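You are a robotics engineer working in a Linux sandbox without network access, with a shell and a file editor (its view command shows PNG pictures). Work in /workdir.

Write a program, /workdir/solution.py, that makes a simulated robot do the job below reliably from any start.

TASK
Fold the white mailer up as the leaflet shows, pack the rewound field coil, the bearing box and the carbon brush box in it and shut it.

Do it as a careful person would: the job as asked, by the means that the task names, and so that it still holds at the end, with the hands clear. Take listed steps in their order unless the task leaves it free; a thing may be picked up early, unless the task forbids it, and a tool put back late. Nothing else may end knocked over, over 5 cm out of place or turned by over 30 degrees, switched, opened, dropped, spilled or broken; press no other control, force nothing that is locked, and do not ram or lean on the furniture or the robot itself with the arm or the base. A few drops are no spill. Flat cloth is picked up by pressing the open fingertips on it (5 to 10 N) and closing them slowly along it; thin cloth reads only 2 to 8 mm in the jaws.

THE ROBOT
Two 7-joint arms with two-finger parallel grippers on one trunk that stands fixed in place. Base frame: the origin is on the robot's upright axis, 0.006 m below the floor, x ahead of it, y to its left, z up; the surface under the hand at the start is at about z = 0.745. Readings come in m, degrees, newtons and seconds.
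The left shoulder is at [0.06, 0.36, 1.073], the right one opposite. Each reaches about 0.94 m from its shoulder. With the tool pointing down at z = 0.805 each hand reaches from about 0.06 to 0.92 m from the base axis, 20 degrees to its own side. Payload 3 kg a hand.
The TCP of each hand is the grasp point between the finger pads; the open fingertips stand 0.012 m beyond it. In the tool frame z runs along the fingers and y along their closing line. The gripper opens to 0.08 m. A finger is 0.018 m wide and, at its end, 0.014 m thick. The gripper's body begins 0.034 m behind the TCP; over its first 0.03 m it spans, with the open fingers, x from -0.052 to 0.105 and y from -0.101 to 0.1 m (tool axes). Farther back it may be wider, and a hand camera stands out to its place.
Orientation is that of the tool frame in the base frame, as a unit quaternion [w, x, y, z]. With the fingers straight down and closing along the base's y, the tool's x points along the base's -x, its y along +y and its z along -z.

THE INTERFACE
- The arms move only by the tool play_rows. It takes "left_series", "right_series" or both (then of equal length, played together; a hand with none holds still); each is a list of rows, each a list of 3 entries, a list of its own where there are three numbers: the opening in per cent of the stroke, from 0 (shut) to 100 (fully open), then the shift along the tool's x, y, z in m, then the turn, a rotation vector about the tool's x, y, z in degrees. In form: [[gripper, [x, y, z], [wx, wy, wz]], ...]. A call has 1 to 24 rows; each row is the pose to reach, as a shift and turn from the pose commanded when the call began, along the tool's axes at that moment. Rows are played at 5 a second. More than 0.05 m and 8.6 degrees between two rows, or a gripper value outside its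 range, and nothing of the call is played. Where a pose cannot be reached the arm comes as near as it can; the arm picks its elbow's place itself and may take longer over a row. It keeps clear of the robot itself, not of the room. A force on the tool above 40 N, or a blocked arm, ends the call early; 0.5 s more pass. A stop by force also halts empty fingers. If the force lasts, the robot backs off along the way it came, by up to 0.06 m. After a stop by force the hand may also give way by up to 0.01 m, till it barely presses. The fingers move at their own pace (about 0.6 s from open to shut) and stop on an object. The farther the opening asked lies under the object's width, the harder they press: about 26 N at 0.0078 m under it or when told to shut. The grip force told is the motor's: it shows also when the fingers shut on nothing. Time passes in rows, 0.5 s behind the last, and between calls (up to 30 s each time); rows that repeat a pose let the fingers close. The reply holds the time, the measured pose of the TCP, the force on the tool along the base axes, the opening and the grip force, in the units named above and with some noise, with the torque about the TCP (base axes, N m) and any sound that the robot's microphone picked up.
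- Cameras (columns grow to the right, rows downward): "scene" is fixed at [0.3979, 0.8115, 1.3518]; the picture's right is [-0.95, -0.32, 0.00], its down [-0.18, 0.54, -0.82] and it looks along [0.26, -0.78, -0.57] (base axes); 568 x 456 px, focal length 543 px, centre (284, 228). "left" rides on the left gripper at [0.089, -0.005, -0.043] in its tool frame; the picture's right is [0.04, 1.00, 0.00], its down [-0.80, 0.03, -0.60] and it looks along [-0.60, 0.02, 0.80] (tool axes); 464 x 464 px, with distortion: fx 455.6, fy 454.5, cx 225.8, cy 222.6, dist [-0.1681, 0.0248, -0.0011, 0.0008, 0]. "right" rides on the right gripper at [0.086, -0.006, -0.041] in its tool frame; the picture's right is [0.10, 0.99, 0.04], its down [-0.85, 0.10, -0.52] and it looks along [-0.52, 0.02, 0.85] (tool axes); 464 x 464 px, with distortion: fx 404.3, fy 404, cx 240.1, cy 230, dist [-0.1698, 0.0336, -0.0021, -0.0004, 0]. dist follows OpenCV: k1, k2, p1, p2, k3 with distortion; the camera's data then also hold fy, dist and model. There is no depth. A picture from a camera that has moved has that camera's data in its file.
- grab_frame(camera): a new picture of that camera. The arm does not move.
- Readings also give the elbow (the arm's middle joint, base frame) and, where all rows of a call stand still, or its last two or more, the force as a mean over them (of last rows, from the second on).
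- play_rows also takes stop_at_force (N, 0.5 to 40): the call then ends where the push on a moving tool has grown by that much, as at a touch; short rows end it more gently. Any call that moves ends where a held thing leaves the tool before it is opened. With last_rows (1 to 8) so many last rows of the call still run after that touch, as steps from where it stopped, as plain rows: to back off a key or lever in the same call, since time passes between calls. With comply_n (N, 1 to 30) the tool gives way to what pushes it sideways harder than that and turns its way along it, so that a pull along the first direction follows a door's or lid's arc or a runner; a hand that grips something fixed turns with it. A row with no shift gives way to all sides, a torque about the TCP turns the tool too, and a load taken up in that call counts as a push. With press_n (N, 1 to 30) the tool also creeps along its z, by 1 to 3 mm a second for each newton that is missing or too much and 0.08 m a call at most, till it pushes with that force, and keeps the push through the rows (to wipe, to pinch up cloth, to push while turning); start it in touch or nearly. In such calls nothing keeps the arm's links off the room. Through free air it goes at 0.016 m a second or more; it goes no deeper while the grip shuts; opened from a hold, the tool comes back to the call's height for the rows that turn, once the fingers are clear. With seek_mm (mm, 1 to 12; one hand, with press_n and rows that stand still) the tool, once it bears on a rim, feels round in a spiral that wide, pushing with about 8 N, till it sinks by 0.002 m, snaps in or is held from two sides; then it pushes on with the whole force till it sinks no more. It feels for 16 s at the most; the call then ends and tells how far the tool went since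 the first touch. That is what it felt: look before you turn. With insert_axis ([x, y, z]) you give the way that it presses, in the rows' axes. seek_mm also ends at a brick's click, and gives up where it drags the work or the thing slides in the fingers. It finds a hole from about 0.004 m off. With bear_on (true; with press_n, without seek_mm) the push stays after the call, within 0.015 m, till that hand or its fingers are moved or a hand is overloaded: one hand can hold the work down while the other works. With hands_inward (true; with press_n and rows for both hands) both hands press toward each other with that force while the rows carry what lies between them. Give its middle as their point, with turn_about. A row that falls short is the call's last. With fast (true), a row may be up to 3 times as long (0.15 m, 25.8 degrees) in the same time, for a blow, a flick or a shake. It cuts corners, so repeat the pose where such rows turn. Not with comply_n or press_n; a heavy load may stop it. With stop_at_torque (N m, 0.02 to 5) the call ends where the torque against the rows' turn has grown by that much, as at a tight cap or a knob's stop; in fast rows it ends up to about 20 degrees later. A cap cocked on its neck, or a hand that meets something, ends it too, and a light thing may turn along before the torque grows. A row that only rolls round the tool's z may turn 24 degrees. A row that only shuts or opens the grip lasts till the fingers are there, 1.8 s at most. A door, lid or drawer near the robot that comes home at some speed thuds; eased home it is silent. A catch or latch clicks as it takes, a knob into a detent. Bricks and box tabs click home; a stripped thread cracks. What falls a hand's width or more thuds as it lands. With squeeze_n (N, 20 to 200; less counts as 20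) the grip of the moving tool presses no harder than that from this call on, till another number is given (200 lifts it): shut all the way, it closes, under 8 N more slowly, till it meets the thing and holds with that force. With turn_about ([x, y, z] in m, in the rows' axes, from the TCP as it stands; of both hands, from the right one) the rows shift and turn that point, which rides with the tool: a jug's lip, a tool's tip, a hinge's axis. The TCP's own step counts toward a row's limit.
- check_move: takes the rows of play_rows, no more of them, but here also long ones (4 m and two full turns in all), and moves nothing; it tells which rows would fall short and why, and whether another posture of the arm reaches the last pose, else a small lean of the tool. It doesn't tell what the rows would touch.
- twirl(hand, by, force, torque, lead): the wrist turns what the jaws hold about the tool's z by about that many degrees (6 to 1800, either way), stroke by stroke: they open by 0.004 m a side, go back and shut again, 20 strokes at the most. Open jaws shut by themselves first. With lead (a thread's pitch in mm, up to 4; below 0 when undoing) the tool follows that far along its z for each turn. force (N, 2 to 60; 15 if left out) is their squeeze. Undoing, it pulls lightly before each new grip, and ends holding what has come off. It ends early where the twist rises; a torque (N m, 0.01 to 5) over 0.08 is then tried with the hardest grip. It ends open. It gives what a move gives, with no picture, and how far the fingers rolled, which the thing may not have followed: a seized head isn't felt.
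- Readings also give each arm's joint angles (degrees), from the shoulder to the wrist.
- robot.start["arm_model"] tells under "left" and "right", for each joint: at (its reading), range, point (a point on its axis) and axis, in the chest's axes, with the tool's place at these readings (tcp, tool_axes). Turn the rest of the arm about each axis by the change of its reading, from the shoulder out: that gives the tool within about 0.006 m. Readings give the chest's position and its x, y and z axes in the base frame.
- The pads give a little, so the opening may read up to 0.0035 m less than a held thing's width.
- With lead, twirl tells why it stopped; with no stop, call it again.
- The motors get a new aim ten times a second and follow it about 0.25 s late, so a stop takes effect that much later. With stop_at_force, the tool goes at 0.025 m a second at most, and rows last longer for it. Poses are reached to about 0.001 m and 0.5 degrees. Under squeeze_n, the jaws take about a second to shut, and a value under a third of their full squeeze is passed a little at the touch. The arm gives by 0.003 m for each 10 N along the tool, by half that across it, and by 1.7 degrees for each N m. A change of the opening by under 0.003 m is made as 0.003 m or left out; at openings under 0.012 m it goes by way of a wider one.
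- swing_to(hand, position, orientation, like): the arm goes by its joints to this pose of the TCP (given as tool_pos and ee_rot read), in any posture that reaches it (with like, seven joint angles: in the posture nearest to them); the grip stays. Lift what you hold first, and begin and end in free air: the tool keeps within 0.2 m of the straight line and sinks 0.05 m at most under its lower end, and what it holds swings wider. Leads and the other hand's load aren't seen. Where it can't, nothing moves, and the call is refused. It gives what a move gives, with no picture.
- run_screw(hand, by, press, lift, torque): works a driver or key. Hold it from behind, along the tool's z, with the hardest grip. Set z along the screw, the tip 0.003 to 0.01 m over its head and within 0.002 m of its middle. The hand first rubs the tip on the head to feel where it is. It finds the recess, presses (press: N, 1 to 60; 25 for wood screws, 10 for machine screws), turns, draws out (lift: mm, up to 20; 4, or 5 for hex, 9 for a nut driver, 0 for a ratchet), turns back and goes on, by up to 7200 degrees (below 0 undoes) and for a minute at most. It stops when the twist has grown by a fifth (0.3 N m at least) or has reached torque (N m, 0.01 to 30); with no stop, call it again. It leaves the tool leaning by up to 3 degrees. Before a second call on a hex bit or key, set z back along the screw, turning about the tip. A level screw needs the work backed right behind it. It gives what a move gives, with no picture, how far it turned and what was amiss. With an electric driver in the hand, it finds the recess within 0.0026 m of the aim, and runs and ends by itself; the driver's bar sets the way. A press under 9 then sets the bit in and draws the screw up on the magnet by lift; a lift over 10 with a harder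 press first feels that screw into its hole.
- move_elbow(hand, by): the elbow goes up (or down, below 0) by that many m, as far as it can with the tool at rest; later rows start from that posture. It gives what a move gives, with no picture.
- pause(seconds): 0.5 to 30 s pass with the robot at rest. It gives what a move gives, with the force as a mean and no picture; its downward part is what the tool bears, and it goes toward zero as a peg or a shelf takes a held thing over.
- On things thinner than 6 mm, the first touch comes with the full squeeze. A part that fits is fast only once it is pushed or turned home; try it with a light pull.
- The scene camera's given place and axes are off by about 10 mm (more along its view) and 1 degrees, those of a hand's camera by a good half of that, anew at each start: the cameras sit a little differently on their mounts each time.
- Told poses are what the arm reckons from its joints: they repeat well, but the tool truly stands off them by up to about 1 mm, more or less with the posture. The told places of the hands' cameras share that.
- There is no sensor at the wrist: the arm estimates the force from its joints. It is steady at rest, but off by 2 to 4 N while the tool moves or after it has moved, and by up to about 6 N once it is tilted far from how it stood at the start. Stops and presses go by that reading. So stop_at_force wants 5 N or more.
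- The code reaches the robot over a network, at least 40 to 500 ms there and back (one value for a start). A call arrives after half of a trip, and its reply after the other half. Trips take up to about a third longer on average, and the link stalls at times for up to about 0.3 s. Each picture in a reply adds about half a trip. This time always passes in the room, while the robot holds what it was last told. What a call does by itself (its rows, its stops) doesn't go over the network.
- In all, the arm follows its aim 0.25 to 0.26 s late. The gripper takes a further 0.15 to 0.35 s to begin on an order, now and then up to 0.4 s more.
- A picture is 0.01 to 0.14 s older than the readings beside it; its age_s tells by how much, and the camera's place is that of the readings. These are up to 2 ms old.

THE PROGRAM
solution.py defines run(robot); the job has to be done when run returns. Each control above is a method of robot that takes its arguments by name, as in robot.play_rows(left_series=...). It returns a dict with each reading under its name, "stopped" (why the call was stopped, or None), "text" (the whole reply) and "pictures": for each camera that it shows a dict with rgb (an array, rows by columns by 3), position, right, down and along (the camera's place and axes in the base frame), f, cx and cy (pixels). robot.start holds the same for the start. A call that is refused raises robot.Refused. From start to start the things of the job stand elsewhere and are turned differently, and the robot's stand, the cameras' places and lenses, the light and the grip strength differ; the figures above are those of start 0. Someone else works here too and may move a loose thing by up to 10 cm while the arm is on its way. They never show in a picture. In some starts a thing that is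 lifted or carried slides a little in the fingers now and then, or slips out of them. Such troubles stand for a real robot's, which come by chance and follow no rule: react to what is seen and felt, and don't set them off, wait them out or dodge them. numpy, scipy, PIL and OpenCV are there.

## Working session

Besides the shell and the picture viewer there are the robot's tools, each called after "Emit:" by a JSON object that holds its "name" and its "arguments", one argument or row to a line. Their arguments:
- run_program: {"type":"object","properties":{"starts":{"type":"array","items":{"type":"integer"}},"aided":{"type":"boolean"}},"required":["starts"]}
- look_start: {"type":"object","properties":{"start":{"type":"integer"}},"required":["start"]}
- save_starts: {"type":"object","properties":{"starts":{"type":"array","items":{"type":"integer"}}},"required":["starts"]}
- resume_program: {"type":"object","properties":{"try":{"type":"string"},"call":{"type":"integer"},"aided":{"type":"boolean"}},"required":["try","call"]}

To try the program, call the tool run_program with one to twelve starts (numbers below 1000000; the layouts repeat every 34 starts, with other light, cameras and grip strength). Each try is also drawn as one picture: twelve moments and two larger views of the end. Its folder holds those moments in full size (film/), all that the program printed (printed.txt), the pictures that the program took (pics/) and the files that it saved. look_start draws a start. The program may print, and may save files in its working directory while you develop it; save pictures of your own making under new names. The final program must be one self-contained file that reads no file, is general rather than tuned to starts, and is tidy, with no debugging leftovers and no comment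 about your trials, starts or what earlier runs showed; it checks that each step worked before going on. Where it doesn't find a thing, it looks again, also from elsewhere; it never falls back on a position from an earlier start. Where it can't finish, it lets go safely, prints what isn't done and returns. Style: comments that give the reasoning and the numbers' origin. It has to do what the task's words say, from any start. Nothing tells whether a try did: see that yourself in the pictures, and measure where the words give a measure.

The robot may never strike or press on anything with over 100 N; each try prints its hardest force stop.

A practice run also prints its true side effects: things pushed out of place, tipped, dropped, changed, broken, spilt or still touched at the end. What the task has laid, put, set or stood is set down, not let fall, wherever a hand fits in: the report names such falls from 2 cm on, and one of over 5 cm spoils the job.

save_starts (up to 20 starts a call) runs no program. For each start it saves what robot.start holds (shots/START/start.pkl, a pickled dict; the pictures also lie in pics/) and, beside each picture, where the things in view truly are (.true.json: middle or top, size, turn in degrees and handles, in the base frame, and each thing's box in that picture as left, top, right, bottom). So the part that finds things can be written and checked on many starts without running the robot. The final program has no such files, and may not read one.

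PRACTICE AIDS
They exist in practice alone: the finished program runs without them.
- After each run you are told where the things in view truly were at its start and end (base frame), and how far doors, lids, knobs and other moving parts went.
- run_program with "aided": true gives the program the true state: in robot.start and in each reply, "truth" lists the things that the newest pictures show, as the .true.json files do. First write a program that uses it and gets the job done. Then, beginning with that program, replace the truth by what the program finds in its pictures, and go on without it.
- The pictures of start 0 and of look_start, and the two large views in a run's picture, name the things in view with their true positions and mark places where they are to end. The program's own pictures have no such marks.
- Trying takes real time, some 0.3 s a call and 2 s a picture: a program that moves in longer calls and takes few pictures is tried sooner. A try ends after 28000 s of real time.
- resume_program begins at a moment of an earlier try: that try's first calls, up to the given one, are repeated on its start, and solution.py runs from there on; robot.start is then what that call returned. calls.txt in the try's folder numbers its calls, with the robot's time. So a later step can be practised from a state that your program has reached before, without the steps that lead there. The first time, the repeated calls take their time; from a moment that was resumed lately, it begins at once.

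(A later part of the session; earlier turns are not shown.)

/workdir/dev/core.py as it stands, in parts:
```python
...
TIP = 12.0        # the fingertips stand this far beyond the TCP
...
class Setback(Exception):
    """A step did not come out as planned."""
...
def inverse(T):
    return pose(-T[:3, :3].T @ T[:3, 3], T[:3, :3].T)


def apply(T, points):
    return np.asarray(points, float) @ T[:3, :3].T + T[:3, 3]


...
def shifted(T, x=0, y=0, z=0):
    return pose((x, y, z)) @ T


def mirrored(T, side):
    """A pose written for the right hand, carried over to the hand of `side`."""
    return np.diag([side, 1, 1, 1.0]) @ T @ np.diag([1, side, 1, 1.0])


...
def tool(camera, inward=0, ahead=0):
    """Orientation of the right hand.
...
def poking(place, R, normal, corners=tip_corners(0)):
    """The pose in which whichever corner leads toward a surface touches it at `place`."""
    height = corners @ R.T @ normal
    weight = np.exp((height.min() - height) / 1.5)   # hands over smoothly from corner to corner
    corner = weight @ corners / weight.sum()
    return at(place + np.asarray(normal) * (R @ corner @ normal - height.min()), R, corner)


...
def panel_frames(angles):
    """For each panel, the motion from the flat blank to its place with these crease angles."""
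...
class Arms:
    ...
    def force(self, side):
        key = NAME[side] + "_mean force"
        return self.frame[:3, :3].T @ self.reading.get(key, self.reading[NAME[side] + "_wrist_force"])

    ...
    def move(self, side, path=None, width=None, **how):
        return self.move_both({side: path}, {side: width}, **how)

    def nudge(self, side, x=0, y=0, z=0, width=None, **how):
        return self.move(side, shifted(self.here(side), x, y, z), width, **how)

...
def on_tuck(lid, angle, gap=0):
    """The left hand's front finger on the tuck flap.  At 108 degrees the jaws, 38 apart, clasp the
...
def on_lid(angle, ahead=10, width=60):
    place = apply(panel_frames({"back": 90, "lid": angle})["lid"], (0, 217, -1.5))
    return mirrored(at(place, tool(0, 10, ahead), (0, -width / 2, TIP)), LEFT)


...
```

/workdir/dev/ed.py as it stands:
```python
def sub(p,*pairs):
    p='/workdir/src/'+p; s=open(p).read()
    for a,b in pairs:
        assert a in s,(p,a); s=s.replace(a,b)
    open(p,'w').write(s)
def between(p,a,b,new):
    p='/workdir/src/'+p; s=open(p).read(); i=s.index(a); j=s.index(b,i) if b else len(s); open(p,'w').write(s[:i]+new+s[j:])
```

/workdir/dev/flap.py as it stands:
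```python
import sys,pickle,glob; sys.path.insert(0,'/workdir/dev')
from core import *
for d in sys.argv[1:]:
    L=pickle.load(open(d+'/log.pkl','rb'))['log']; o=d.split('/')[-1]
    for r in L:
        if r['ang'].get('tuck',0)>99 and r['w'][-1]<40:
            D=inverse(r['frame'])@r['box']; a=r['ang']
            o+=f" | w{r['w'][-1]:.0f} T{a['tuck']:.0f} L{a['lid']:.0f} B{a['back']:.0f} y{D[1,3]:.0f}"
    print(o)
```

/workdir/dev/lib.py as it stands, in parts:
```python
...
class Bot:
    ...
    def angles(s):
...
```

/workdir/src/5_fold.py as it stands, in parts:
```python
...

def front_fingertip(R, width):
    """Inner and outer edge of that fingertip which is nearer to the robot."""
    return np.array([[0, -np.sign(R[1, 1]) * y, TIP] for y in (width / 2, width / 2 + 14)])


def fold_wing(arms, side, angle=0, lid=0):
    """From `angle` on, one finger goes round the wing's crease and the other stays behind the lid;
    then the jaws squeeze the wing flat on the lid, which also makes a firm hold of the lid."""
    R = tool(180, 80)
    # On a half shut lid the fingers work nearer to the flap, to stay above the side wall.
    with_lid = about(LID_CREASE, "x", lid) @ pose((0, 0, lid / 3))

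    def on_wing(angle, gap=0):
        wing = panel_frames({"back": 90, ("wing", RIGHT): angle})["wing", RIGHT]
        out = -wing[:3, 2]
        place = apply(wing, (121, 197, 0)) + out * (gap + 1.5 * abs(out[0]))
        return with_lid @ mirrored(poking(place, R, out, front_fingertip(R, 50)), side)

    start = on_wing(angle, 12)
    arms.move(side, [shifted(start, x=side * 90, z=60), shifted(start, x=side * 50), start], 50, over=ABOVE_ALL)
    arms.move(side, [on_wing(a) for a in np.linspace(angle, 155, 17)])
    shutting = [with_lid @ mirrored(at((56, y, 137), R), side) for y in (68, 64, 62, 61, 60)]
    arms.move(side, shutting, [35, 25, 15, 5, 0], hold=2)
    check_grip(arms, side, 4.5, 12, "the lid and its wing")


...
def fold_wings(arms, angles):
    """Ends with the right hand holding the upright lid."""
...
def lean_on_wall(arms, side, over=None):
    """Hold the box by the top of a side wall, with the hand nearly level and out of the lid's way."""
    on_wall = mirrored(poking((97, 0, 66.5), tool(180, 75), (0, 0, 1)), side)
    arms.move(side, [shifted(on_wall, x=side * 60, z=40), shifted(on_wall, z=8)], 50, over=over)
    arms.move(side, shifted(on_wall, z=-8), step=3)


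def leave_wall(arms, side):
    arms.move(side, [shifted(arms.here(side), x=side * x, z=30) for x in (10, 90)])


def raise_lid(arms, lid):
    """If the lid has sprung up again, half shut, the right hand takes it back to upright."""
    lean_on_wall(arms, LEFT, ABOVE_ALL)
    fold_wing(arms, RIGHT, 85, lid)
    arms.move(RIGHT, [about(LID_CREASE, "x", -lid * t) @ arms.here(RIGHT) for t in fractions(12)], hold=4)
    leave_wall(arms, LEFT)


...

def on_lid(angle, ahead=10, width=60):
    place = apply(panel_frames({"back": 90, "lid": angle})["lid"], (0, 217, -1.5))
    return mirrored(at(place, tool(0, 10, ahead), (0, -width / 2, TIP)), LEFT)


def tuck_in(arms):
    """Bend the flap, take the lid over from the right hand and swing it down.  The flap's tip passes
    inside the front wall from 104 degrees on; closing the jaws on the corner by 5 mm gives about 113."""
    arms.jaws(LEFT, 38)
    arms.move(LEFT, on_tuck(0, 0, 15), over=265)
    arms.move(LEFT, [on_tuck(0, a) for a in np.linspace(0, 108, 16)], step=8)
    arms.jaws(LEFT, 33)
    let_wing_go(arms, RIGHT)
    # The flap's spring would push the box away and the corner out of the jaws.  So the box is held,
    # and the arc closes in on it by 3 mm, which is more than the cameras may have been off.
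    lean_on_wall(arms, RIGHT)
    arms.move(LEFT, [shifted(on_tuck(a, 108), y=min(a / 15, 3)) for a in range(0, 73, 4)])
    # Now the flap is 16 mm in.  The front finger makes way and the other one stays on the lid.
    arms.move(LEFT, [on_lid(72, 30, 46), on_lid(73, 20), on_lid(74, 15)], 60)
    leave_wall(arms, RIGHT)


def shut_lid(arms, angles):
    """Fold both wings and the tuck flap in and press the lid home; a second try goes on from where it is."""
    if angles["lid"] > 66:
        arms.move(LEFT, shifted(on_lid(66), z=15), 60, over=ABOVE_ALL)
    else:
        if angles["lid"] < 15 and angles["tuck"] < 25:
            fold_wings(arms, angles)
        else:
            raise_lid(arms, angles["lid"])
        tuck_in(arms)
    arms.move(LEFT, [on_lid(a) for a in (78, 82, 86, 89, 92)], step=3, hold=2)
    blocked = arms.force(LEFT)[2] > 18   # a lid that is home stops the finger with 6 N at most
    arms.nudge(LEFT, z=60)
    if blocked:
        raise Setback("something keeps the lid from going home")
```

```bash
cd /workdir && for s in 37 41 43 38; do echo "--- $s"; grep -n "^==" runs/088_start$s/out.txt | tail -12 | cut -c1-150;  done; grep -A45 "fold_wings" runs/088_start37/out.txt | head -60 | cut -c1-200
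```

```text
--- 37
184:== 215 watch q0.80 2s moved -2,0,-0d err 2.8,1.2,-0.3/-0.2 F=89 B=88 lbe=73(68) rfe=90 rbe=90 ro=89 rt=90 ri=90
224:== 256 watch q0.78 2s moved -2,3,-0d err 1.8,0.3,-0.3/-0.1 lfe=90 lbe=90 lo=91 lt=90 li=90
226:== 258 look field -422,661,90 err -1,-1,-1d
239:== 272 look field 35,546,90 err 0,0,-3d
241:== 274 look box 408,654,90 err -3,0,0d
254:== 288 look box -58,541,93 err 0,0,0d
256:== 290 look brush 414,546,90 err -2,0,0d
270:== 304 look brush -12,544,93 err 0,2,0d
272:== 307 watch q0.79 0s moved -1,-1,0d err 2.1,0.5,-0.3/-0.2 
313:== 351 watch q0.91 6s moved -8,-30,1d err 1.9,1.6,-0.3/-0.3 L=84 T=90(95) lw=90 rw=90(103)
325:== 362 watch q0.93 3s moved 0,2,-0d err 2.1,0.2,-0.3/0.2 L=91 rw=90(103)
337:== 373 watch q0.94 3s moved 0,1,-0d err 2.0,-0.1,-0.3/0.4 rw=90(103)
--- 41
207:== 239 watch q0.74 2s moved 0,1,-0d err 0.5,-0.7,-0.9/-0.1 lfe=90 lbe=90 lo=91 lt=90 li=90
209:== 241 look field -424,544,29 err 0,0,0d
221:== 252 look field -479,511,31 err 2,0,0d
234:== 266 look field 42,539,92 err 1,0,0d
236:== 268 look box 331,735,90 err -2,-3,0d
249:== 282 look box -52,541,90 err 0,1,-2d
251:== 284 look brush 416,536,90 err -1,0,0d
264:== 297 look brush -6,541,92 err 0,1,-1d
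266:== 300 watch q0.76 0s moved -1,0,-0d err 0.7,-0.4,-0.9/-0.1 
307:== 344 watch q0.65 3s moved -6,-28,-1d err 0.4,-0.1,-0.9/0.7 L=121(84) T=90(95) lw=90 rw=90(103)
319:== 355 watch q0.97 3s moved 0,3,-0d err 0.3,-0.9,-0.9/0.2 L=91 rw=90(103)
331:== 366 watch q0.97 3s moved 0,1,-0d err 0.4,-0.9,-0.9/0.7 rw=90(103)
--- 43
250:== 284 watch q0.72 2s moved 0,2,-0d err 0.4,1.5,-0.4/-0.4 F=94(89) lfe=90 lbe=90 lo=90 lt=90 li=90
252:== 286 look field -430,695,90 err 1,-2,0d
265:== 300 look field 40,487,95 err 2,-1,1d
267:== 302 look box -516,528,90 err 2,-2,1d
281:== 315 look box -515,528,90 err 1,-1,0d
294:== 329 look box -53,479,4 err 2,0,-1d
297:== 332 look brush 416,506,90 err -1,0,0d
310:== 345 look brush -5,482,95 err 1,0,1d
312:== 348 watch q0.77 0s moved -2,0,-0d err 0.0,1.6,-0.4/-0.3 F=94(89)
353:== 392 watch q0.89 6s moved -6,-30,0d err 0.5,1.6,-0.4/-0.7 F=94(89) L=86 T=90(95) lw=90 rw=90(103)
365:== 403 watch q0.80 3s moved 0,1,-0d err 0.5,1.3,-0.4/-0.2 F=94(89) L=91 rw=90(103)
377:== 414 watch q0.82 3s moved 0,0,-0d err 0.0,1.0,-0.4/-0.1 F=94(89) rw=90(103)
--- 38
114:== 140 watch q0.79 2s moved 1,0,0d err 1.1,0.6,-1.1/-0.4 B=51 lfe=72 lbe=68
131:== 160 watch q0.80 2s moved -2,1,1d err 0.5,0.8,-1.1/-0.0 F=70 rfe=74(70) ro=47
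175:== 207 watch q0.76 2s moved -1,0,0d err 1.5,1.1,-1.1/-0.1 F=91 B=88 rfe=90 rbe=90 ro=89 rt=90 ri=90
214:== 247 watch q0.72 2s moved -1,-5,1d err 0.8,1.0,-1.1/-0.6 lfe=90 lbe=90 lo=90 lt=90 li=90
216:== 249 look field -416,460,90 err 0,-2,0d
229:== 263 look field 36,445,95 err 0,-1,-0d
231:== 265 look box 330,647,90 err -2,-2,0d
244:== 279 look box -53,438,94 err 1,-1,-0d
246:== 281 look brush 426,467,104 err -1,0,0d
259:== 294 look brush -8,441,95 err 0,1,-0d
262:== 298 watch q0.78 0s moved -1,0,0d err 1.2,1.0,-1.1/-0.6 
296:== 337 watch q0.95 1s moved -1,-2,-1d err 1.0,0.1,-1.1/-0.3 L=90 T=90 lw=90 rw=90(103)
308 fold_wings:99 R[30,60,209 F-1,-1,0 g70.0] box 2,1,0/0,0,0 
309 fold_wings:0 R[30,60,209 F-1,0,-1 g2.8/41N] box 3,0,0/0,0,0 
310 fold_wings:2 R[30,60,209 F-1,0,4 g2.8/41N] 
312 fold_wing:81 L[-121,114,138 F1,-3,2 g50.0] box 2,0,0/0,0,0 
313 fold_wing:82 L[-58,70,138 F-1,-4,2 g50.3] box 3,0,0/0,0,0 lw=154
314 fold_wing:84 L[-56,60,137 F2,-1,2 g6.9/8N] box 2,2,0/0,0,0 lw=172
315 let_wing_go:89 L[-56,47,137 F2,-2,2 g50.1] box 2,-1,0/0,0,1 lw=132
316 let_wing_go:90 L[-96,46,138 F1,-3,2 g50.0] lw=93
317 let_wing_go:91 L[-176,46,158 F1,-1,1 g50.0] 
318 fold_wings:6 R[30,60,209 F0,0,-1 g50.1] 
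319 fold_wings:7 R[209,60,280 F0,-1,-1 g50.1] 
321 fold_wings:99 L[-30,62,213 F2,-1,1 g70.0] 
322 fold_wings:0 L[-30,62,213 F2,-1,1 g2.8/41N] box 2,-1,0/0,0,0 
323 fold_wings:2 L[-30,62,213 F1,-1,6 g2.8/41N] 
325 fold_wing:81 R[121,112,134 F0,-1,1 g50.1] box 2,-1,0/0,0,1 
326 fold_wing:82 R[57,68,135 F-1,-5,1 g50.3] box 1,-2,0/0,0,0 rw=153
327 fold_wing:84 R[56,59,135 F-1,1,1 g7.1/8N] box 2,-1,0/0,0,0 rw=172
328 tuck_in:47 L[-30,61,213 F1,1,0 g37.8] 
329 tuck_in:48 L[0,110,219 F1,-1,1 g37.8] box 0,-1,0/0,0,-1 
330 tuck_in:49 L[0,48,169 F0,-1,5 g38.1] box 1,0,0/0,0,0 T=104
   ! 331 {'stopped': 'stopped in row 2 (left hand): the held thing left the tool; the commanded pose is now the measured one'}
332 tuck_in:50 L[-1,49,169 F1,2,7 g31.8/2N] R[56,58,135 F0,-7,-5 g6.4/34N] box 1,-1,0/0,0,-1 T=110
333 let_wing_go:89 L[-1,46,167 F0,-2,5 g31.6/2N] R[56,48,137 F0,-3,0 g50.3] box -1,-4,0/0,0,-3 rw=139 T=114
334 let_wing_go:90 R[96,46,137 F-2,-2,0 g50.3] rw=103
335 let_wing_go:91 R[176,46,157 F-2,-2,1 g50.3] 
336 lean_on_wall:13 R[94,0,84 F0,-3,2 g50.3] 
337 lean_on_wall:14 R[94,1,73 F0,-3,16 g50.3] 
338 tuck_in:55 L[-1,-39,82 F-3,-3,8 g31.6/2N] box -1,-2,0/0,0,-4 L=76
339 tuck_in:57 L[1,-57,84 F0,-1,3 g60.1/2N] R[94,0,67 F0,-1,1 g50.1] box -6,-28,0/0,0,1 L=67 T=103
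340 leave_wall:18 R[184,-1,98 F-1,-1,1 g50.3] box -5,-28,0/0,0,1 
341 shut_lid:71 L[1,-60,68 F-5,-3,24 g59.2] L=84 T=95
342 shut_lid:73 L[0,-61,118 F1,-1,0 g59.6] box -6,-28,0/0,0,1 
## While shutting the lid: something keeps the lid from going home
343 let_go:55 L[0,-61,118 F1,0,0 g79.7] 
344 let_go:58 L[-12,-73,200 F0,0,0 g79.7] 
345 let_go:60 L[-417,-123,325 F0,-2,0 g79.7] 
346 let_go:55 R[184,-1,98 F-1,-1,0 g79.9] 
347 let_go:58 R[252,-1,131 F-1,-2,-1 g79.9] 
348 let_go:60 R[420,-170,327 F1,-1,0 g79.9] 
349 views_from:44 L[-169,-30,297 F0,0,0 g79.7] R[169,-30,298 F1,0,-1 g79.9] 
== 351 watch q0.91 6s moved -8,-30,1d err 1.9,1.6,-0.3/-0.3 L=84 T=90(95) lw=90 rw=90(103)
352 pinch_front_wall:96 L[-55,-62,65 F0,-1,2 g69.6] box 2,2,0/0,0,0 L=90 T=90
   ! 353 {'stopped': 'stopped in row 4 (left hand): the force on the tool passed its limit at 45 N (the readings are from after the stop); the commanded pose is now the measured one'}
353 pinch_front_wall:97 L[-54,-60,61 F1,2,3 g69.4] 
## While shutting the lid: stopped in row 4 (left hand): the force on the tool passed its limit at 45 N (the readings are from after the stop); the commanded pose is now the measured one
354 let_go:55 L[-54,-61,61 F0,1,5 g79.4] box 2,2,0/0,0,-1 
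355 let_go:58 L[-54,-64,145 F1,0,0 g79.5] 
356 let_go:60 L[-411,-83,324 F1,0,0 g79.5] box 2,2,0/0,0,0 
357 let_go:55 R[176,-3,298 F1,-1,-1 g79.9] 
358 let_go:58 R[182,-4,383 F0,-1,-2 g79.9] 
359 let_go:60 R[426,-148,327 F0,-1,0 g79.9] box 2,3,0/0,0,0 
360 views_from:44 L[-169,-28,296 F0,0,1 g79.5] R[169,-30,298 F0,-1,-1 g79.9] 
== 362 watch q0.93 3s moved 0,2,-0d err 2.1,0.2,-0.3/0.2 L=91 rw=90(103)
363 pinch_front_wall:96 L[-54,-63,64 F1,-1,0 g69.4] box 2,0,0/0,0,0 
   ! 364 {'stopped': 'stopped in row 4 (left hand): the force on the tool passed its limit at 49 N (the readings are from after the stop); the commanded pose is now the measured one'}
364 pinch_front_wall:97 L[-55,-61,61 F1,-1,2 g69.4] 
## While shutting the lid: stopped in row 4 (left hand): the force on the tool passed its limit at 49 N (the readings are from after the stop); the commanded pose is now the measured one
365 let_go:55 L[-54,-61,61 F-1,0,4 g79.5] box 2,1,0/0,0,0 
366 let_go:58 L[-55,-65,145 F1,-1,0 g79.5] 
```

```bash
cd /workdir && cat > tmp/g1.py <<'E'
import sys; sys.path.insert(0,'dev')
from core import *
def show(T,lid,w,tuck=108):
    fr=panel_frames({"back":90,"lid":lid,"tuck":tuck})
    R=T[:3,:3]; s=-np.sign(R[1,1])
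    o=''
    for nm,y in (('fi',s*w/2),('fo',s*(w/2+14)),('bi',-s*w/2),('bo',-s*(w/2+14))):
        p=apply(T,(0,y,TIP)); l=apply(inverse(fr['lid']),p); t=apply(inverse(fr['tuck']),p)
        o+=f' {nm} y{p[1]:.0f} z{p[2]:.0f} lid({l[1]:.1f},{-l[2]:.1f}) tuck({t[1]-244:.1f},{-t[2]:.1f}) |'
    print(o)
if __name__=='__main__':
    show(on_tuck(72,108),72,38); show(on_tuck(72,108),72,32)
    show(shifted(on_tuck(72,108),y=3),76,32,114)
    for a in ((72,30,46),(73,20),(74,15),(92,)): show(on_lid(*a),a[0],60)
E
python3 tmp/g1.py; python3 dev/flap.py runs/088_* runs/087_*; for d in runs/088_* runs/087_*; do grep "tuck_in:5[57]" $d/out.txt | cut -c1-170; done
```

```text
 fi y-54 z69 lid(235.4,-32.7) tuck(32.3,-0.0) | fo y-65 z59 lid(242.4,-44.8) tuck(41.7,10.4) | bi y-26 z94 lid(216.4,0.2) tuck(6.9,-28.2) | bo y-15 z104 lid(209.4,12.3) tuck(-2.5,-38.6) |
 fi y-52 z71 lid(233.9,-30.1) tuck(30.3,-2.2) | fo y-62 z61 lid(240.9,-42.2) tuck(39.7,8.2) | bi y-28 z92 lid(217.9,-2.4) tuck(8.9,-26.0) | bo y-18 z102 lid(210.9,9.7) tuck(-0.5,-36.4) |
 fi y-49 z71 lid(232.8,-21.6) tuck(23.0,-3.6) | fo y-59 z61 lid(240.6,-33.2) tuck(30.4,8.3) | bi y-25 z92 lid(214.9,4.9) tuck(6.0,-30.7) | bo y-15 z102 lid(207.0,16.5) tuck(-1.4,-42.6) |
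 fi y-72 z69 lid(252.5,-37.9) tuck(32.0,17.8) | fo y-84 z62 lid(261.8,-48.3) tuck(39.0,29.9) | bi y-20 z99 lid(212.3,6.7) tuck(2.0,-34.2) | bo y-8 z106 lid(202.9,17.1) tuck(-5.0,-46.3) |
 fi y-83 z74 lid(264.9,-34.6) tuck(25.0,28.6) | fo y-96 z69 lid(276.1,-43.0) tuck(29.6,41.9) | bi y-27 z94 lid(217.0,1.5) tuck(5.5,-28.1) | bo y-13 z99 lid(205.8,9.9) tuck(0.9,-41.3) |
 fi y-85 z77 lid(268.4,-29.4) tuck(19.0,30.4) | fo y-99 z73 lid(280.4,-36.6) tuck(22.1,44.0) | bi y-27 z93 lid(217.0,1.5) tuck(5.5,-28.1) | bo y-14 z96 lid(205.0,8.7) tuck(2.3,-41.7) |
 fi y-91 z53 lid(276.4,-6.9) tuck(-4.9,31.0) | fo y-104 z51 lid(290.3,-8.8) tuck(-7.4,44.8) | bi y-32 z64 lid(217.0,1.5) tuck(5.5,-28.1) | bo y-18 z66 lid(203.1,3.4) tuck(7.9,-41.9) |
088_start34 | w38 T104 L2 B90 y1 | w32 T111 L1 B90 y-0 | w31 T112 L1 B90 y-2 | w31 T112 L1 B90 y-2 | w31 T112 L1 B90 y-2 | w31 T112 L1 B90 y-1 | w31 T112 L1 B90 y-1 | w33 T115 L73 B90 y-1
088_start35 | w38 T103 L1 B90 y1 | w32 T110 L1 B90 y0 | w34 T108 L1 B90 y-2 | w35 T108 L1 B90 y-2 | w35 T108 L1 B90 y-2 | w35 T108 L2 B90 y-2 | w34 T108 L2 B90 y-2 | w32 T115 L74 B89 y-2
088_start36 | w38 T105 L0 B90 y1 | w33 T111 L0 B90 y0 | w32 T111 L0 B90 y-1 | w32 T111 L0 B90 y-1 | w32 T111 L0 B90 y-1 | w32 T112 L1 B90 y-1 | w32 T112 L1 B90 y-1 | w32 T115 L74 B89 y-1
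088_start37 | w38 T104 L0 B90 y-0 | w32 T110 L0 B90 y-1 | w32 T114 L0 B90 y-4 | w32 T115 L0 B90 y-4 | w32 T115 L1 B90 y-4 | w32 T115 L1 B90 y-4 | w32 T115 L1 B90 y-4 | w32 T115 L76 B88 y-2
088_start38 | w38 T103 L0 B90 y-0 | w34 T108 L1 B90 y-0 | w33 T110 L0 B90 y-2 | w33 T110 L1 B90 y-2 | w33 T111 L1 B90 y-2 | w33 T112 L1 B90 y-2 | w33 T112 L1 B90 y-2 | w33 T115 L75 B89 y-2
088_start39 | w38 T104 L1 B90 y2 | w34 T109 L1 B90 y1 | w33 T111 L0 B90 y-2 | w33 T111 L0 B90 y-2 | w33 T111 L0 B90 y-2 | w33 T111 L1 B90 y-2 | w33 T111 L1 B90 y-2 | w33 T115 L74 B89 y-1
088_start41 | w38 T103 L0 B90 y1 | w35 T108 L0 B90 y1 | w34 T114 L0 B90 y-5 | w34 T114 L1 B90 y-5 | w34 T115 L1 B90 y-5 | w34 T115 L1 B90 y-5 | w34 T115 L1 B90 y-5 | w33 T115 L75 B88 y-3
088_start43 | w38 T106 L0 B90 y1 | w34 T110 L0 B90 y0 | w34 T113 L1 B90 y-3 | w34 T114 L1 B90 y-3 | w34 T114 L1 B90 y-3 | w34 T114 L1 B90 y-3 | w34 T114 L1 B90 y-3 | w32 T113 L76 B89 y1
087_start20 | w38 T103 L1 B90 y1 | w35 T108 L0 B90 y0 | w34 T108 L0 B90 y-1 | w34 T108 L0 B90 y-1 | w34 T108 L0 B90 y-1 | w34 T108 L1 B90 y-1 | w34 T108 L1 B90 y-1 | w34 T115 L74 B90 y-0
087_start21 | w38 T102 L0 B91 y3 | w34 T108 L0 B91 y2 | w33 T112 L2 B90 y-2 | w33 T113 L3 B90 y-2 | w33 T113 L3 B90 y-2 | w33 T113 L3 B90 y-2 | w33 T113 L3 B90 y-2 | w33 T114 L74 B89 y-1
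087_start22 | w38 T102 L2 B90 y2 | w34 T108 L2 B90 y2 | w34 T114 L3 B90 y-1 | w34 T114 L3 B90 y-1 | w34 T115 L3 B90 y-1 | w34 T115 L3 B90 y-1 | w34 T115 L3 B90 y-1 | w33 T115 L74 B89 y-0
087_start42 | w38 T104 L0 B90 y2 | w34 T109 L0 B90 y2 | w34 T109 L0 B91 y1 | w34 T109 L0 B91 y1 | w34 T109 L1 B90 y1 | w34 T109 L1 B90 y1 | w34 T109 L1 B90 y1 | w33 T115 L74 B90 y1
087_start51 | w38 T103 L1 B90 y3 | w34 T108 L1 B90 y2 | w33 T110 L1 B90 y-1 | w33 T110 L1 B90 y-1 | w33 T110 L1 B90 y-1 | w33 T110 L1 B90 y-1 | w33 T110 L1 B90 y-1 | w33 T115 L75 B89 y-1
324 tuck_in:55 L[-1,-39,82 F0,-5,1 g33.4/3N] L=73 T=115
325 tuck_in:57 L[-1,-56,85 F1,-1,0 g60.5] B=91 T=102
352 tuck_in:55 L[0,-39,83 F-2,-3,2 g32.3/2N] T=115 L=74
353 tuck_in:57 L[0,-56,85 F-1,0,-1 g60.3] T=101
351 tuck_in:55 L[-1,-40,82 F-2,-6,3 g32.2/3N] T=115 L=74
352 tuck_in:57 L[0,-56,84 F-1,-1,0 g60.3] T=102
338 tuck_in:55 L[-1,-39,82 F-3,-3,8 g31.6/2N] box -1,-2,0/0,0,-4 L=76
339 tuck_in:57 L[1,-57,84 F0,-1,3 g60.1/2N] R[94,0,67 F0,-1,1 g50.1] box -6,-28,0/0,0,1 L=67 T=103
329 tuck_in:55 L[-1,-39,81 F-2,-7,2 g32.9/3N] L=75 T=115
330 tuck_in:57 L[0,-56,84 F-1,-2,0 g59.8] T=102
372 tuck_in:55 L[-1,-38,83 F-5,-3,12 g32.9] box -1,-1,-1/0,0,-3 L=74 T=115
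373 tuck_in:57 L[0,-55,84 F-4,0,1 g59.9] R[95,0,66 F2,0,0 g50.3] box -6,-12,-1/0,0,1 T=101 F=88
331 tuck_in:55 L[-1,-39,82 F-5,-4,7 g33.2] box -3,-3,-1/0,0,-5 L=75
332 tuck_in:57 L[0,-57,83 F0,2,2 g60.6] R[95,1,67 F1,0,2 g49.6] box -6,-28,-1/0,0,0 L=67 T=103
379 tuck_in:55 L[0,-38,83 F-3,-3,7 g32.5] box -2,1,0/0,0,-5 L=76
380 tuck_in:57 L[0,-56,85 F0,-1,1 g60.2/2N] R[94,0,67 F-3,2,-5 g50.0] box -5,-29,0/0,0,0 T=106 L=66 B=91
```

```bash
cd /workdir && cp -r src tmp/src_088 && cat > tmp/e1.py <<'E'
import sys; sys.path.insert(0,'dev')
from ed import *
between('5_fold.py','def front_fingertip','def fold_wing(','''def fingertip(R, width, end=-1):
    """Inner and outer edge of the fingertip that is nearer to the robot or (end = 1) of the other one."""
    return np.array([[0, end * np.sign(R[1, 1]) * y, TIP] for y in (width / 2, width / 2 + 14)])


''')
sub('5_fold.py',('front_fingertip(','fingertip('),
 ('poking((97, 0, 66.5), tool(180, 75), (0, 0, 1))','poking((94.5, 0, 66.5), tool(180, 78), (0, 0, 1))'))
between('5_fold.py','def on_lid(','def tuck_in','''def on_lid(angle, reach=228, ahead=-8):
    """The left hand's back finger on the lid, at y = `reach` of the flat blank."""
    R = tool(0, 10, ahead)
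    lid = panel_frames({"back": 90, "lid": angle})["lid"]
    return mirrored(poking(apply(lid, (0, reach, -1.5)), R, -lid[:3, 2], fingertip(R, 33, 1)), LEFT)


''')
between('5_fold.py','    # Now the flap is 16 mm in.','def shut_lid','''    # Now the flap is 16 mm in.  The hand rolls over its back finger, which lifts the front one off the flap.
    arms.move(LEFT, [on_lid(*stage) for stage in np.linspace((74, 216, 42), (78, 228, -8), 8)])


''')
between('5_fold.py','def shut_lid',None,'''def shut_lid(arms, angles):
    """Fold both wings and the tuck flap in and press the lid home; a second try goes on from where it is."""
    if angles["lid"] > 66:
        lean_on_wall(arms, RIGHT, ABOVE_ALL)
        arms.move(LEFT, shifted(on_lid(66), z=15), 33, over=ABOVE_ALL)
    else:
        if angles["lid"] < 15 and angles["tuck"] < 25:
            fold_wings(arms, angles)
        else:
            raise_lid(arms, angles["lid"])
        tuck_in(arms)
    arms.move(LEFT, [on_lid(a) for a in (78, 82, 86, 89, 92)], step=3, hold=2)
    blocked = arms.force(LEFT)[2] > 18   # a lid that is home stops the finger with 6 N at most
    arms.nudge(LEFT, z=60)
    leave_wall(arms, RIGHT)
    if blocked:
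        raise Setback("something keeps the lid from going home")


''')
E
python3 tmp/e1.py; ./build; cat > tmp/g2.py <<'E'
import sys; sys.path.insert(0,'tmp')
from g1 import *
show(shifted(on_tuck(72,108),y=3),74.5,33,114)
for st in np.linspace((74, 216, 42), (78, 228, -8), 8): show(on_lid(*st),st[0],33,np.interp(st[0],(74,78),(104,100)))
show(on_lid(92),90,33,90)
E
python3 tmp/g2.py
```

```text
 fi y-49 z70 lid(232.5,-24.9) tuck(26.1,-2.5) | fo y-60 z61 lid(240.0,-36.7) tuck(33.8,9.1) | bi y-25 z93 lid(214.7,2.9) tuck(7.9,-30.0) | bo y-14 z102 lid(207.2,14.7) tuck(0.1,-41.7) |
 fi y-51 z70 lid(233.5,-26.5) tuck(26.8,-5.7) | fo y-61 z61 lid(240.9,-38.4) tuck(36.5,4.4) | bi y-26 z92 lid(216.0,1.5) tuck(3.9,-29.4) | bo y-16 z102 lid(208.6,13.4) tuck(-5.9,-39.5) |
 fi y-55 z73 lid(238.8,-23.9) tuck(23.0,-1.4) | fo y-67 z65 lid(247.8,-34.7) tuck(31.4,9.8) | bi y-28 z92 lid(217.7,1.5) tuck(3.2,-27.8) | bo y-17 z100 lid(208.8,12.3) tuck(-5.2,-39.0) |
 fi y-59 z76 lid(243.7,-20.8) tuck(18.9,2.6) | fo y-72 z70 lid(254.1,-30.3) tuck(25.8,14.7) | bi y-30 z91 lid(219.4,1.5) tuck(2.5,-26.1) | bo y-18 z98 lid(209.1,11.0) tuck(-4.4,-38.3) |
 fi y-63 z79 lid(248.3,-17.4) tuck(14.6,6.1) | fo y-76 z74 lid(259.8,-25.4) tuck(20.0,19.0) | bi y-32 z91 lid(221.2,1.5) tuck(1.9,-24.4) | bo y-19 z96 lid(209.7,9.5) tuck(-3.5,-37.3) |
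 fi y-66 z83 lid(252.4,-13.6) tuck(10.1,9.2) | fo y-80 z79 lid(264.9,-19.9) tuck(13.8,22.7) | bi y-34 z90 lid(223.0,1.5) tuck(1.3,-22.6) | bo y-20 z94 lid(210.6,7.9) tuck(-2.4,-36.1) |
 fi y-69 z86 lid(256.3,-9.5) tuck(5.5,12.1) | fo y-83 z85 lid(269.5,-14.1) tuck(7.5,25.9) | bi y-36 z90 lid(225.1,1.5) tuck(0.7,-20.6) | bo y-22 z91 lid(211.9,6.2) tuck(-1.3,-34.4) |
 fi y-72 z90 lid(260.4,-5.2) tuck(0.6,15.3) | fo y-86 z90 lid(274.1,-8.0) tuck(0.9,29.3) | bi y-39 z90 lid(228.1,1.5) tuck(-0.0,-17.7) | bo y-25 z89 lid(214.4,4.3) tuck(-0.3,-31.7) |
 fi y-77 z94 lid(265.7,-0.8) tuck(-4.5,19.8) | fo y-91 z96 lid(279.7,-1.8) tuck(-5.9,33.7) | bi y-44 z90 lid(232.8,1.5) tuck(-1.0,-13.1) | bo y-30 z88 lid(218.8,2.5) tuck(0.5,-27.0) |
 fi y-87 z70 lid(272.3,4.5) tuck(-6.0,26.8) | fo y-101 z72 lid(286.2,6.4) tuck(-7.9,40.7) | bi y-54 z65 lid(239.6,-0.1) tuck(-1.4,-5.9) | bo y-40 z63 lid(225.8,-2.1) tuck(0.6,-19.7) |
```

```bash
cd /workdir && sed -i 's/poking((94.5, 0, 66.5)/poking((96, 0, 66.5)/' src/5_fold.py && ./res 088_start37 307 15 15
```

```text
(no output)
```

Emit:
{"name": "resume_program", "arguments": {
  "try": "088_start37",
  "call": 307,
  "aided": true
}}

```text
start 37: the program ran to its end; ended at 749 s after 42 calls; force stops 0; side effects: none; picture: runs/089_start37/film.png
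truly, at the start (base frame, m): white mailer middle [0.573, 0.029, 0.738], turned -86.0 degrees; rewound field coil middle [0.665, 0.396, 0.746], turned -65.0 degrees; white mailer inside top [0.577, 0.029, 0.739], turned -86.0 degrees; bearing box middle [0.654, -0.335, 0.745], turned 16.0 degrees; carbon brush box middle [0.542, -0.275, 0.745], turned -79.0 degrees; white mailer left outer wall middle [0.565, 0.159, 0.738], turned to 0.0 degrees (shut 90.0, open 0.0); white mailer left wall top middle [0.562, 0.193, 0.738], turned to 0.0 degrees (shut 90.0, open 0.0); white mailer left front ear middle [0.474, 0.145, 0.738], turned to -0.0 degrees (shut 90.0, open 0.0); white mailer left inner wall middle [0.56, 0.228, 0.738], turned to 0.0 degrees (shut 90.0, open 0.0); white mailer left back ear middle [0.657, 0.157, 0.738], turned to 0.0 degrees (shut 90.0, open 0.0); white mailer front wall middle [0.481, 0.023, 0.738], turned to 0.0 degrees (shut 90.0, open 0.0); white mailer back wall middle [0.666, 0.035, 0.738], turned to -0.0 degrees (shut 90.0, open 0.0); white mailer right inner wall middle [0.587, -0.17, 0.738], turned to 0.0 degrees (shut 90.0, open 0.0); white mailer left lid wing middle [0.751, 0.152, 0.738], turned to 0.0 degrees (shut 90.0, open 0.0); white mailer right wall top middle [0.585, -0.136, 0.738], turned to 0.0 degrees (shut 90.0, open 0.0); white mailer right front ear middle [0.49, -0.099, 0.738], turned to -0.0 degrees (shut 90.0, open 0.0)
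truly, at the end (base frame, m): white mailer left wall top middle [0.542, 0.105, 0.801], turned to 90.2 degrees (shut 90.0, open 0.0); white mailer right wall top middle [0.543, -0.085, 0.801], turned to 89.5 degrees (shut 90.0, open 0.0); white mailer left lid wing middle [0.542, 0.096, 0.775], turned to 92.6 degrees (shut 90.0, open 0.0); white mailer right lid wing middle [0.543, -0.072, 0.776], turned to 103.0 degrees (shut 90.0, open 0.0); white mailer left outer wall middle [0.542, 0.109, 0.77], turned to 89.6 degrees (shut 90.0, open 0.0); white mailer right outer wall middle [0.543, -0.088, 0.77], turned to 89.6 degrees (shut 90.0, open 0.0); white mailer left inner wall middle [0.542, 0.102, 0.77], turned to 89.1 degrees (shut 90.0, open 0.0); white mailer right inner wall middle [0.543, -0.081, 0.77], turned to 89.9 degrees (shut 90.0, open 0.0); white mailer lid middle [0.543, 0.01, 0.799], turned to 91.0 degrees (shut 90.0, open 0.0); white mailer front wall middle [0.48, 0.01, 0.769], turned to 89.2 degrees (shut 90.0, open 0.0); white mailer tuck flap middle [0.484, 0.01, 0.768], turned to 88.6 degrees (shut 90.0, open 0.0); white mailer back wall middle [0.603, 0.01, 0.77], turned to 91.2 degrees (shut 90.0, open 0.0)
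truly, parts that move: white mailer left outer wall turns from 90 (shut) to 0 (open) degrees: 0 at the start, -1.7 to 90.4 on the way, 89.6 at the end; white mailer left wall top turns from 90 (shut) to 0 (open) degrees: 0 at the start, -0.1 to 99.4 on the way, 90.2 at the end; white mailer left front ear turns from 90 (shut) to 0 (open) degrees: -0 at the start, -0.2 to 160.7 on the way, 89.5 at the end; white mailer left inner wall turns from 90 (shut) to 0 (open) degrees: 0 at the start, 0 to 105.5 on the way, 89.1 at the end; white mailer left back ear turns from 90 (shut) to 0 (open) degrees: 0 at the start, 0 to 157.4 on the way, 89.5 at the end; white mailer front wall turns from 90 (shut) to 0 (open) degrees: 0 at the start, 0 to 133.3 on the way, 89.2 at the end; white mailer back wall turns from 90 (shut) to 0 (open) degrees: -0 at the start, -0 to 91.2 on the way, 91.2 at the end; white mailer right inner wall turns from 90 (shut) to 0 (open) degrees: 0 at the start, -0.1 to 110.3 on the way, 89.9 at the end
```

```bash
cd /workdir && ./lf 1 328 | cut -c1-200
```

```text
/workdir/runs/089_start37/
328 fold_wing:81 R[120,112,134 F0,-1,1 g50.1] box 2,1,0/0,0,0 
329 fold_wing:82 R[57,68,134 F0,-2,1 g50.3] box 1,0,0/0,0,0 rw=152
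330 fold_wing:84 R[56,59,134 F1,2,1 g7.1/8N] box 2,0,0/0,0,0 rw=172
331 tuck_in:49 L[-29,62,212 F1,1,0 g37.8] 
332 tuck_in:50 L[0,110,220 F1,-1,0 g37.8] box 1,0,0/0,0,-1 
333 tuck_in:51 L[0,47,170 F0,0,4 g37.9] R[56,58,134 F1,-3,0 g6.4/34N] box 2,0,0/0,0,0 T=103
   ! 334 {'stopped': 'stopped in row 2 (left hand): the held thing left the tool; the commanded pose is now the measured one'}
335 tuck_in:52 L[-1,49,169 F1,4,8 g31.8/2N] R[56,58,134 F-1,-8,-4 g6.4/33N] box 2,-1,0/0,0,0 T=110
336 let_wing_go:89 L[0,46,166 F0,-2,5 g31.6/2N] R[56,48,137 F0,-1,1 g50.3] box 0,-4,0/0,0,-2 rw=139 T=115
337 let_wing_go:90 R[96,46,138 F0,-2,1 g50.3] rw=111
338 let_wing_go:91 R[176,45,157 F-1,-2,0 g50.3] 
339 lean_on_wall:13 R[94,0,84 F-1,-1,3 g50.3] 
340 lean_on_wall:14 R[93,1,74 F0,-1,20 g50.3] 
341 tuck_in:57 L[-2,-39,80 F-4,-4,3 g32.2/4N] box 0,-3,0/0,0,-3 L=77
342 tuck_in:59 L[0,-61,91 F1,-1,0 g31.2] rw=103 T=99
343 shut_lid:73 L[0,-71,68 F0,1,3 g34.3] L=91 T=89
344 shut_lid:75 L[0,-71,126 F1,1,-1 g34.2] B=91
345 leave_wall:18 R[184,-1,98 F-2,-1,0 g50.3] 
== 349 watch q0.85 1s moved -2,-5,-3d err 2.1,1.8,-0.3/-0.2 L=90 T=90 lw=90 rw=90(103)
```

```bash
cd /workdir && ./res 088_start41 300 15 15; grep "watch" runs/088_start39/out.txt | tail -2
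```

```text
== 341 watch q0.56 0s moved 0,0,0d err 0.3,0.6,-0.8/0.4 
== 380 watch q0.77 1s moved -6,-12,1d err 0.5,-0.1,-0.8/0.1 L=91 T=90 lw=90 rw=90(103)
```

Emit:
{"name": "resume_program", "arguments": {
  "try": "088_start41",
  "call": 300,
  "aided": true
}}

```text
start 41: the program ran to its end; ended at 710 s after 42 calls; force stops 0; side effects: none; picture: runs/090_start41/film.png
truly, at the start (base frame, m): white mailer middle [0.584, 0.042, 0.74], turned -122.0 degrees; rewound field coil middle [0.544, 0.424, 0.747], turned 119.0 degrees; white mailer inside top [0.588, 0.04, 0.741], turned -122.0 degrees; bearing box middle [0.677, -0.129, 0.75], turned -9.0 degrees; carbon brush box middle [0.524, -0.247, 0.748], turned -141.0 degrees; white mailer left front ear middle [0.572, 0.194, 0.74], turned to -0.0 degrees (shut 90.0, open 0.0); white mailer front wall middle [0.506, 0.091, 0.74], turned to 0.0 degrees (shut 90.0, open 0.0); white mailer left outer wall middle [0.654, 0.152, 0.74], turned to -0.0 degrees (shut 90.0, open 0.0); white mailer left wall top middle [0.672, 0.181, 0.74], turned to -0.0 degrees (shut 90.0, open 0.0); white mailer right inner wall middle [0.478, -0.126, 0.74], turned to 0.0 degrees (shut 90.0, open 0.0); white mailer right wall top middle [0.496, -0.097, 0.74], turned to -0.0 degrees (shut 90.0, open 0.0); white mailer right front ear middle [0.441, -0.013, 0.739], turned to 0.0 degrees (shut 90.0, open 0.0); white mailer right outer wall middle [0.515, -0.068, 0.74], turned to 0.0 degrees (shut 90.0, open 0.0); white mailer left inner wall middle [0.69, 0.21, 0.74], turned to -0.0 degrees (shut 90.0, open 0.0); white mailer right back ear middle [0.597, -0.11, 0.74], turned to 0.0 degrees (shut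 90.0, open 0.0); white mailer left back ear middle [0.727, 0.097, 0.739], turned to 0.0 degrees (shut 90.0, open 0.0)
truly, at the end (base frame, m): white mailer left wall top middle [0.541, 0.101, 0.803], turned to 89.1 degrees (shut 90.0, open 0.0); white mailer right wall top middle [0.537, -0.09, 0.803], turned to 90.1 degrees (shut 90.0, open 0.0); white mailer left lid wing middle [0.541, 0.091, 0.777], turned to 92.6 degrees (shut 90.0, open 0.0); white mailer left outer wall middle [0.541, 0.104, 0.771], turned to 89.6 degrees (shut 90.0, open 0.0); white mailer right lid wing middle [0.537, -0.076, 0.777], turned to 102.8 degrees (shut 90.0, open 0.0); white mailer right outer wall middle [0.537, -0.093, 0.771], turned to 89.6 degrees (shut 90.0, open 0.0); white mailer left inner wall middle [0.541, 0.097, 0.772], turned to 90.3 degrees (shut 90.0, open 0.0); white mailer right inner wall middle [0.537, -0.086, 0.771], turned to 89.2 degrees (shut 90.0, open 0.0); white mailer lid middle [0.539, 0.005, 0.8], turned to 91.0 degrees (shut 90.0, open 0.0); white mailer front wall middle [0.477, 0.007, 0.771], turned to 89.2 degrees (shut 90.0, open 0.0); white mailer tuck flap middle [0.48, 0.007, 0.77], turned to 88.6 degrees (shut 90.0, open 0.0); white mailer back wall middle [0.6, 0.004, 0.771], turned to 91.2 degrees (shut 90.0, open 0.0)
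truly, parts that move: white mailer left front ear turns from 90 (shut) to 0 (open) degrees: -0 at the start, -0.3 to 159.9 on the way, 89.5 at the end; white mailer front wall turns from 90 (shut) to 0 (open) degrees: 0 at the start, 0 to 134.1 on the way, 89.2 at the end; white mailer left outer wall turns from 90 (shut) to 0 (open) degrees: -0 at the start, -3.6 to 90.4 on the way, 89.6 at the end; white mailer left wall top turns from 90 (shut) to 0 (open) degrees: -0 at the start, -0.1 to 99.3 on the way, 89.1 at the end; white mailer right inner wall turns from 90 (shut) to 0 (open) degrees: 0 at the start, 0 to 109.5 on the way, 89.2 at the end; white mailer right wall top turns from 90 (shut) to 0 (open) degrees: -0 at the start, -0.1 to 99.4 on the way, 90.1 at the end; white mailer right front ear turns from 90 (shut) to 0 (open) degrees: 0 at the start, -0.1 to 133 on the way, 89.5 at the end; white mailer right outer wall turns from 90 (shut) to 0 (open) degrees: 0 at the start, -0.6 to 91.7 on the way, 89.6 at the end
```

```bash
cd /workdir && ./res 088_start43 348 15 15
```

```text
(no output)
```

Emit:
{"name": "resume_program", "arguments": {
  "try": "088_start43",
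  "call": 348,
  "aided": true
}}

```text
start 43: the program ran to its end; ended at 833 s after 43 calls; force stops 1, the hardest at 40 N; side effects: none; picture: runs/091_start43/film.png
truly, at the start (base frame, m): white mailer middle [0.511, 0.266, 0.734], turned 149.0 degrees; rewound field coil middle [0.594, 0.032, 0.742], turned -121.0 degrees; white mailer inside top [0.509, 0.263, 0.736], turned 149.0 degrees; bearing box middle [0.528, 0.502, 0.741], turned 89.0 degrees; carbon brush box middle [0.627, -0.132, 0.742], turned -176.0 degrees; white mailer right outer wall middle [0.4, 0.334, 0.734], turned to -0.0 degrees (shut 90.0, open 0.0); white mailer right wall top middle [0.37, 0.352, 0.734], turned to -0.0 degrees (shut 90.0, open 0.0); white mailer right back ear middle [0.359, 0.252, 0.734], turned to -0.0 degrees (shut 90.0, open 0.0); white mailer right inner wall middle [0.341, 0.37, 0.734], turned to -0.0 degrees (shut 90.0, open 0.0); white mailer right front ear middle [0.454, 0.408, 0.734], turned to -0.0 degrees (shut 90.0, open 0.0); white mailer back wall middle [0.462, 0.187, 0.734], turned to -0.0 degrees (shut 90.0, open 0.0); white mailer left lid wing middle [0.509, 0.051, 0.734], turned to -0.0 degrees (shut 90.0, open 0.0); white mailer front wall middle [0.559, 0.346, 0.734], turned to -0.0 degrees (shut 90.0, open 0.0); white mailer left back ear middle [0.568, 0.124, 0.734], turned to -0.0 degrees (shut 90.0, open 0.0); white mailer right lid wing middle [0.32, 0.165, 0.734], turned to -0.0 degrees (shut 90.0, open 0.0); white mailer left inner wall middle [0.681, 0.163, 0.734], turned to -0.0 degrees (shut 90.0, open 0.0)
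truly, at the end (base frame, m): white mailer left wall top middle [0.48, 0.102, 0.798], turned to 88.6 degrees (shut 90.0, open 0.0); white mailer right wall top middle [0.483, -0.088, 0.797], turned to 90.3 degrees (shut 90.0, open 0.0); white mailer left lid wing middle [0.481, 0.093, 0.772], turned to 92.6 degrees (shut 90.0, open 0.0); white mailer right lid wing middle [0.483, -0.075, 0.772], turned to 102.8 degrees (shut 90.0, open 0.0); white mailer left outer wall middle [0.48, 0.106, 0.766], turned to 89.6 degrees (shut 90.0, open 0.0); white mailer right outer wall middle [0.484, -0.091, 0.766], turned to 89.6 degrees (shut 90.0, open 0.0); white mailer left inner wall middle [0.48, 0.098, 0.767], turned to 90.7 degrees (shut 90.0, open 0.0); white mailer right inner wall middle [0.483, -0.084, 0.766], turned to 89.0 degrees (shut 90.0, open 0.0); white mailer lid middle [0.482, 0.007, 0.795], turned to 91.0 degrees (shut 90.0, open 0.0); white mailer front wall middle [0.42, 0.006, 0.766], turned to 89.2 degrees (shut 90.0, open 0.0); white mailer tuck flap middle [0.423, 0.006, 0.765], turned to 88.6 degrees (shut 90.0, open 0.0); white mailer back wall middle [0.543, 0.008, 0.766], turned to 91.2 degrees (shut 90.0, open 0.0)
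truly, parts that move: white mailer right outer wall turns from 90 (shut) to 0 (open) degrees: -0 at the start, -0.3 to 91.9 on the way, 89.6 at the end; white mailer right wall top turns from 90 (shut) to 0 (open) degrees: -0 at the start, -0.1 to 99.3 on the way, 90.3 at the end; white mailer right back ear turns from 90 (shut) to 0 (open) degrees: -0 at the start, -0.1 to 135.8 on the way, 89.6 at the end; white mailer right inner wall turns from 90 (shut) to 0 (open) degrees: -0 at the start, -0 to 105.5 on the way, 89 at the end; white mailer right front ear turns from 90 (shut) to 0 (open) degrees: -0 at the start, -0.1 to 133.7 on the way, 89.5 at the end; white mailer back wall turns from 90 (shut) to 0 (open) degrees: -0 at the start, -0 to 91.2 on the way, 91.2 at the end; white mailer left lid wing turns from 90 (shut) to 0 (open) degrees: -0 at the start, -0 to 172 on the way, 92.6 at the end; white mailer front wall turns from 90 (shut) to 0 (open) degrees: -0 at the start, -0 to 134.1 on the way, 89.2 at the end
```

```bash
cd /workdir && for d in $(ls -d runs/*/ | sort -V | tail -2); do tail -14 $d/out.txt | cut -c1-180; done
```

```text
327 tuck_in:52 L[0,48,169 F-1,-1,7 g34.8/4N] box 1,0,-1/0,0,0 T=107
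   ! 328 {'stopped': 'stopped in row 3 (left hand): the held thing left the tool; the commanded pose is now the measured one'}
329 let_wing_go:89 R[56,48,137 F-2,1,1 g49.8] box -1,-3,-1/0,0,-3 rw=139 T=112
330 let_wing_go:90 R[96,46,137 F-2,1,2 g49.8] rw=103
331 let_wing_go:91 R[177,45,157 F-2,0,2 g49.8] 
332 lean_on_wall:13 R[95,0,83 F0,1,3 g49.8] 
333 lean_on_wall:14 R[94,2,74 F0,0,17 g49.8] 
334 tuck_in:57 L[-1,-39,83 F-5,-3,8 g33.2] box -1,-2,-1/0,0,-4 L=74 T=115
335 tuck_in:59 L[1,-61,90 F-2,-1,1 g33.2] box -1,-4,-1/-1,0,-3 L=78 T=99
336 shut_lid:73 L[1,-70,67 F0,3,4 g33.4] box -1,-4,-1/0,0,-3 L=91 T=89
337 shut_lid:75 L[0,-71,126 F0,0,0 g33.2] 
338 leave_wall:18 R[184,-1,97 F-2,1,2 g49.8] 
340 views_from:44 L[-169,-30,296 F-1,-2,1 g80.0] R[169,-30,298 F-1,1,-1 g79.8] 
== 342 watch q0.95 1s moved -2,-5,-3d err 0.3,1.6,-0.9/0.3 L=91 T=90 lw=90 rw=90(103)
   ! 376 {'stopped': 'stopped in row 3 (left hand): the held thing left the tool; the commanded pose is now the measured one'}
377 let_wing_go:89 R[56,48,137 F-3,1,-6 g50.5] box -1,-3,0/0,0,-3 T=113 rw=138
378 let_wing_go:90 R[96,46,137 F-3,2,-6 g50.5] rw=103
379 let_wing_go:91 R[176,46,158 F-3,2,-5 g50.5] 
380 lean_on_wall:13 R[94,0,83 F-3,2,-5 g50.5] box -2,-3,0/0,0,-3 
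381 lean_on_wall:14 R[94,1,74 F-1,-1,14 g50.3] 
382 tuck_in:57 L[-1,-39,83 F-4,-4,6 g32.8] box -2,-2,0/0,0,-4 L=74
383 tuck_in:59 L[0,-61,91 F-1,1,0 g32.8] box -2,-3,0/0,0,-3 T=99 L=78
384 shut_lid:73 L[0,-70,68 F-2,2,4 g32.8] T=89 L=91 B=91
385 shut_lid:75 L[-1,-71,127 F-3,0,1 g32.8] 
386 leave_wall:18 R[184,0,97 F-3,2,-5 g50.5] 
388 views_from:44 L[-169,-30,297 F-2,-1,1 g80.0] R[169,-30,298 F-1,1,0 g80.0] 
   ~ 391 left -15,-26,38,144,24,57,-59 > 23,-20,2,146,6,52,-45 0.1,-0.3,-0.4
== 391 watch q0.91 1s moved -3,-5,-3d err 0.4,2.6,-0.4/-0.3 F=94(89) L=91 T=90 lw=90 rw=90(103)
```

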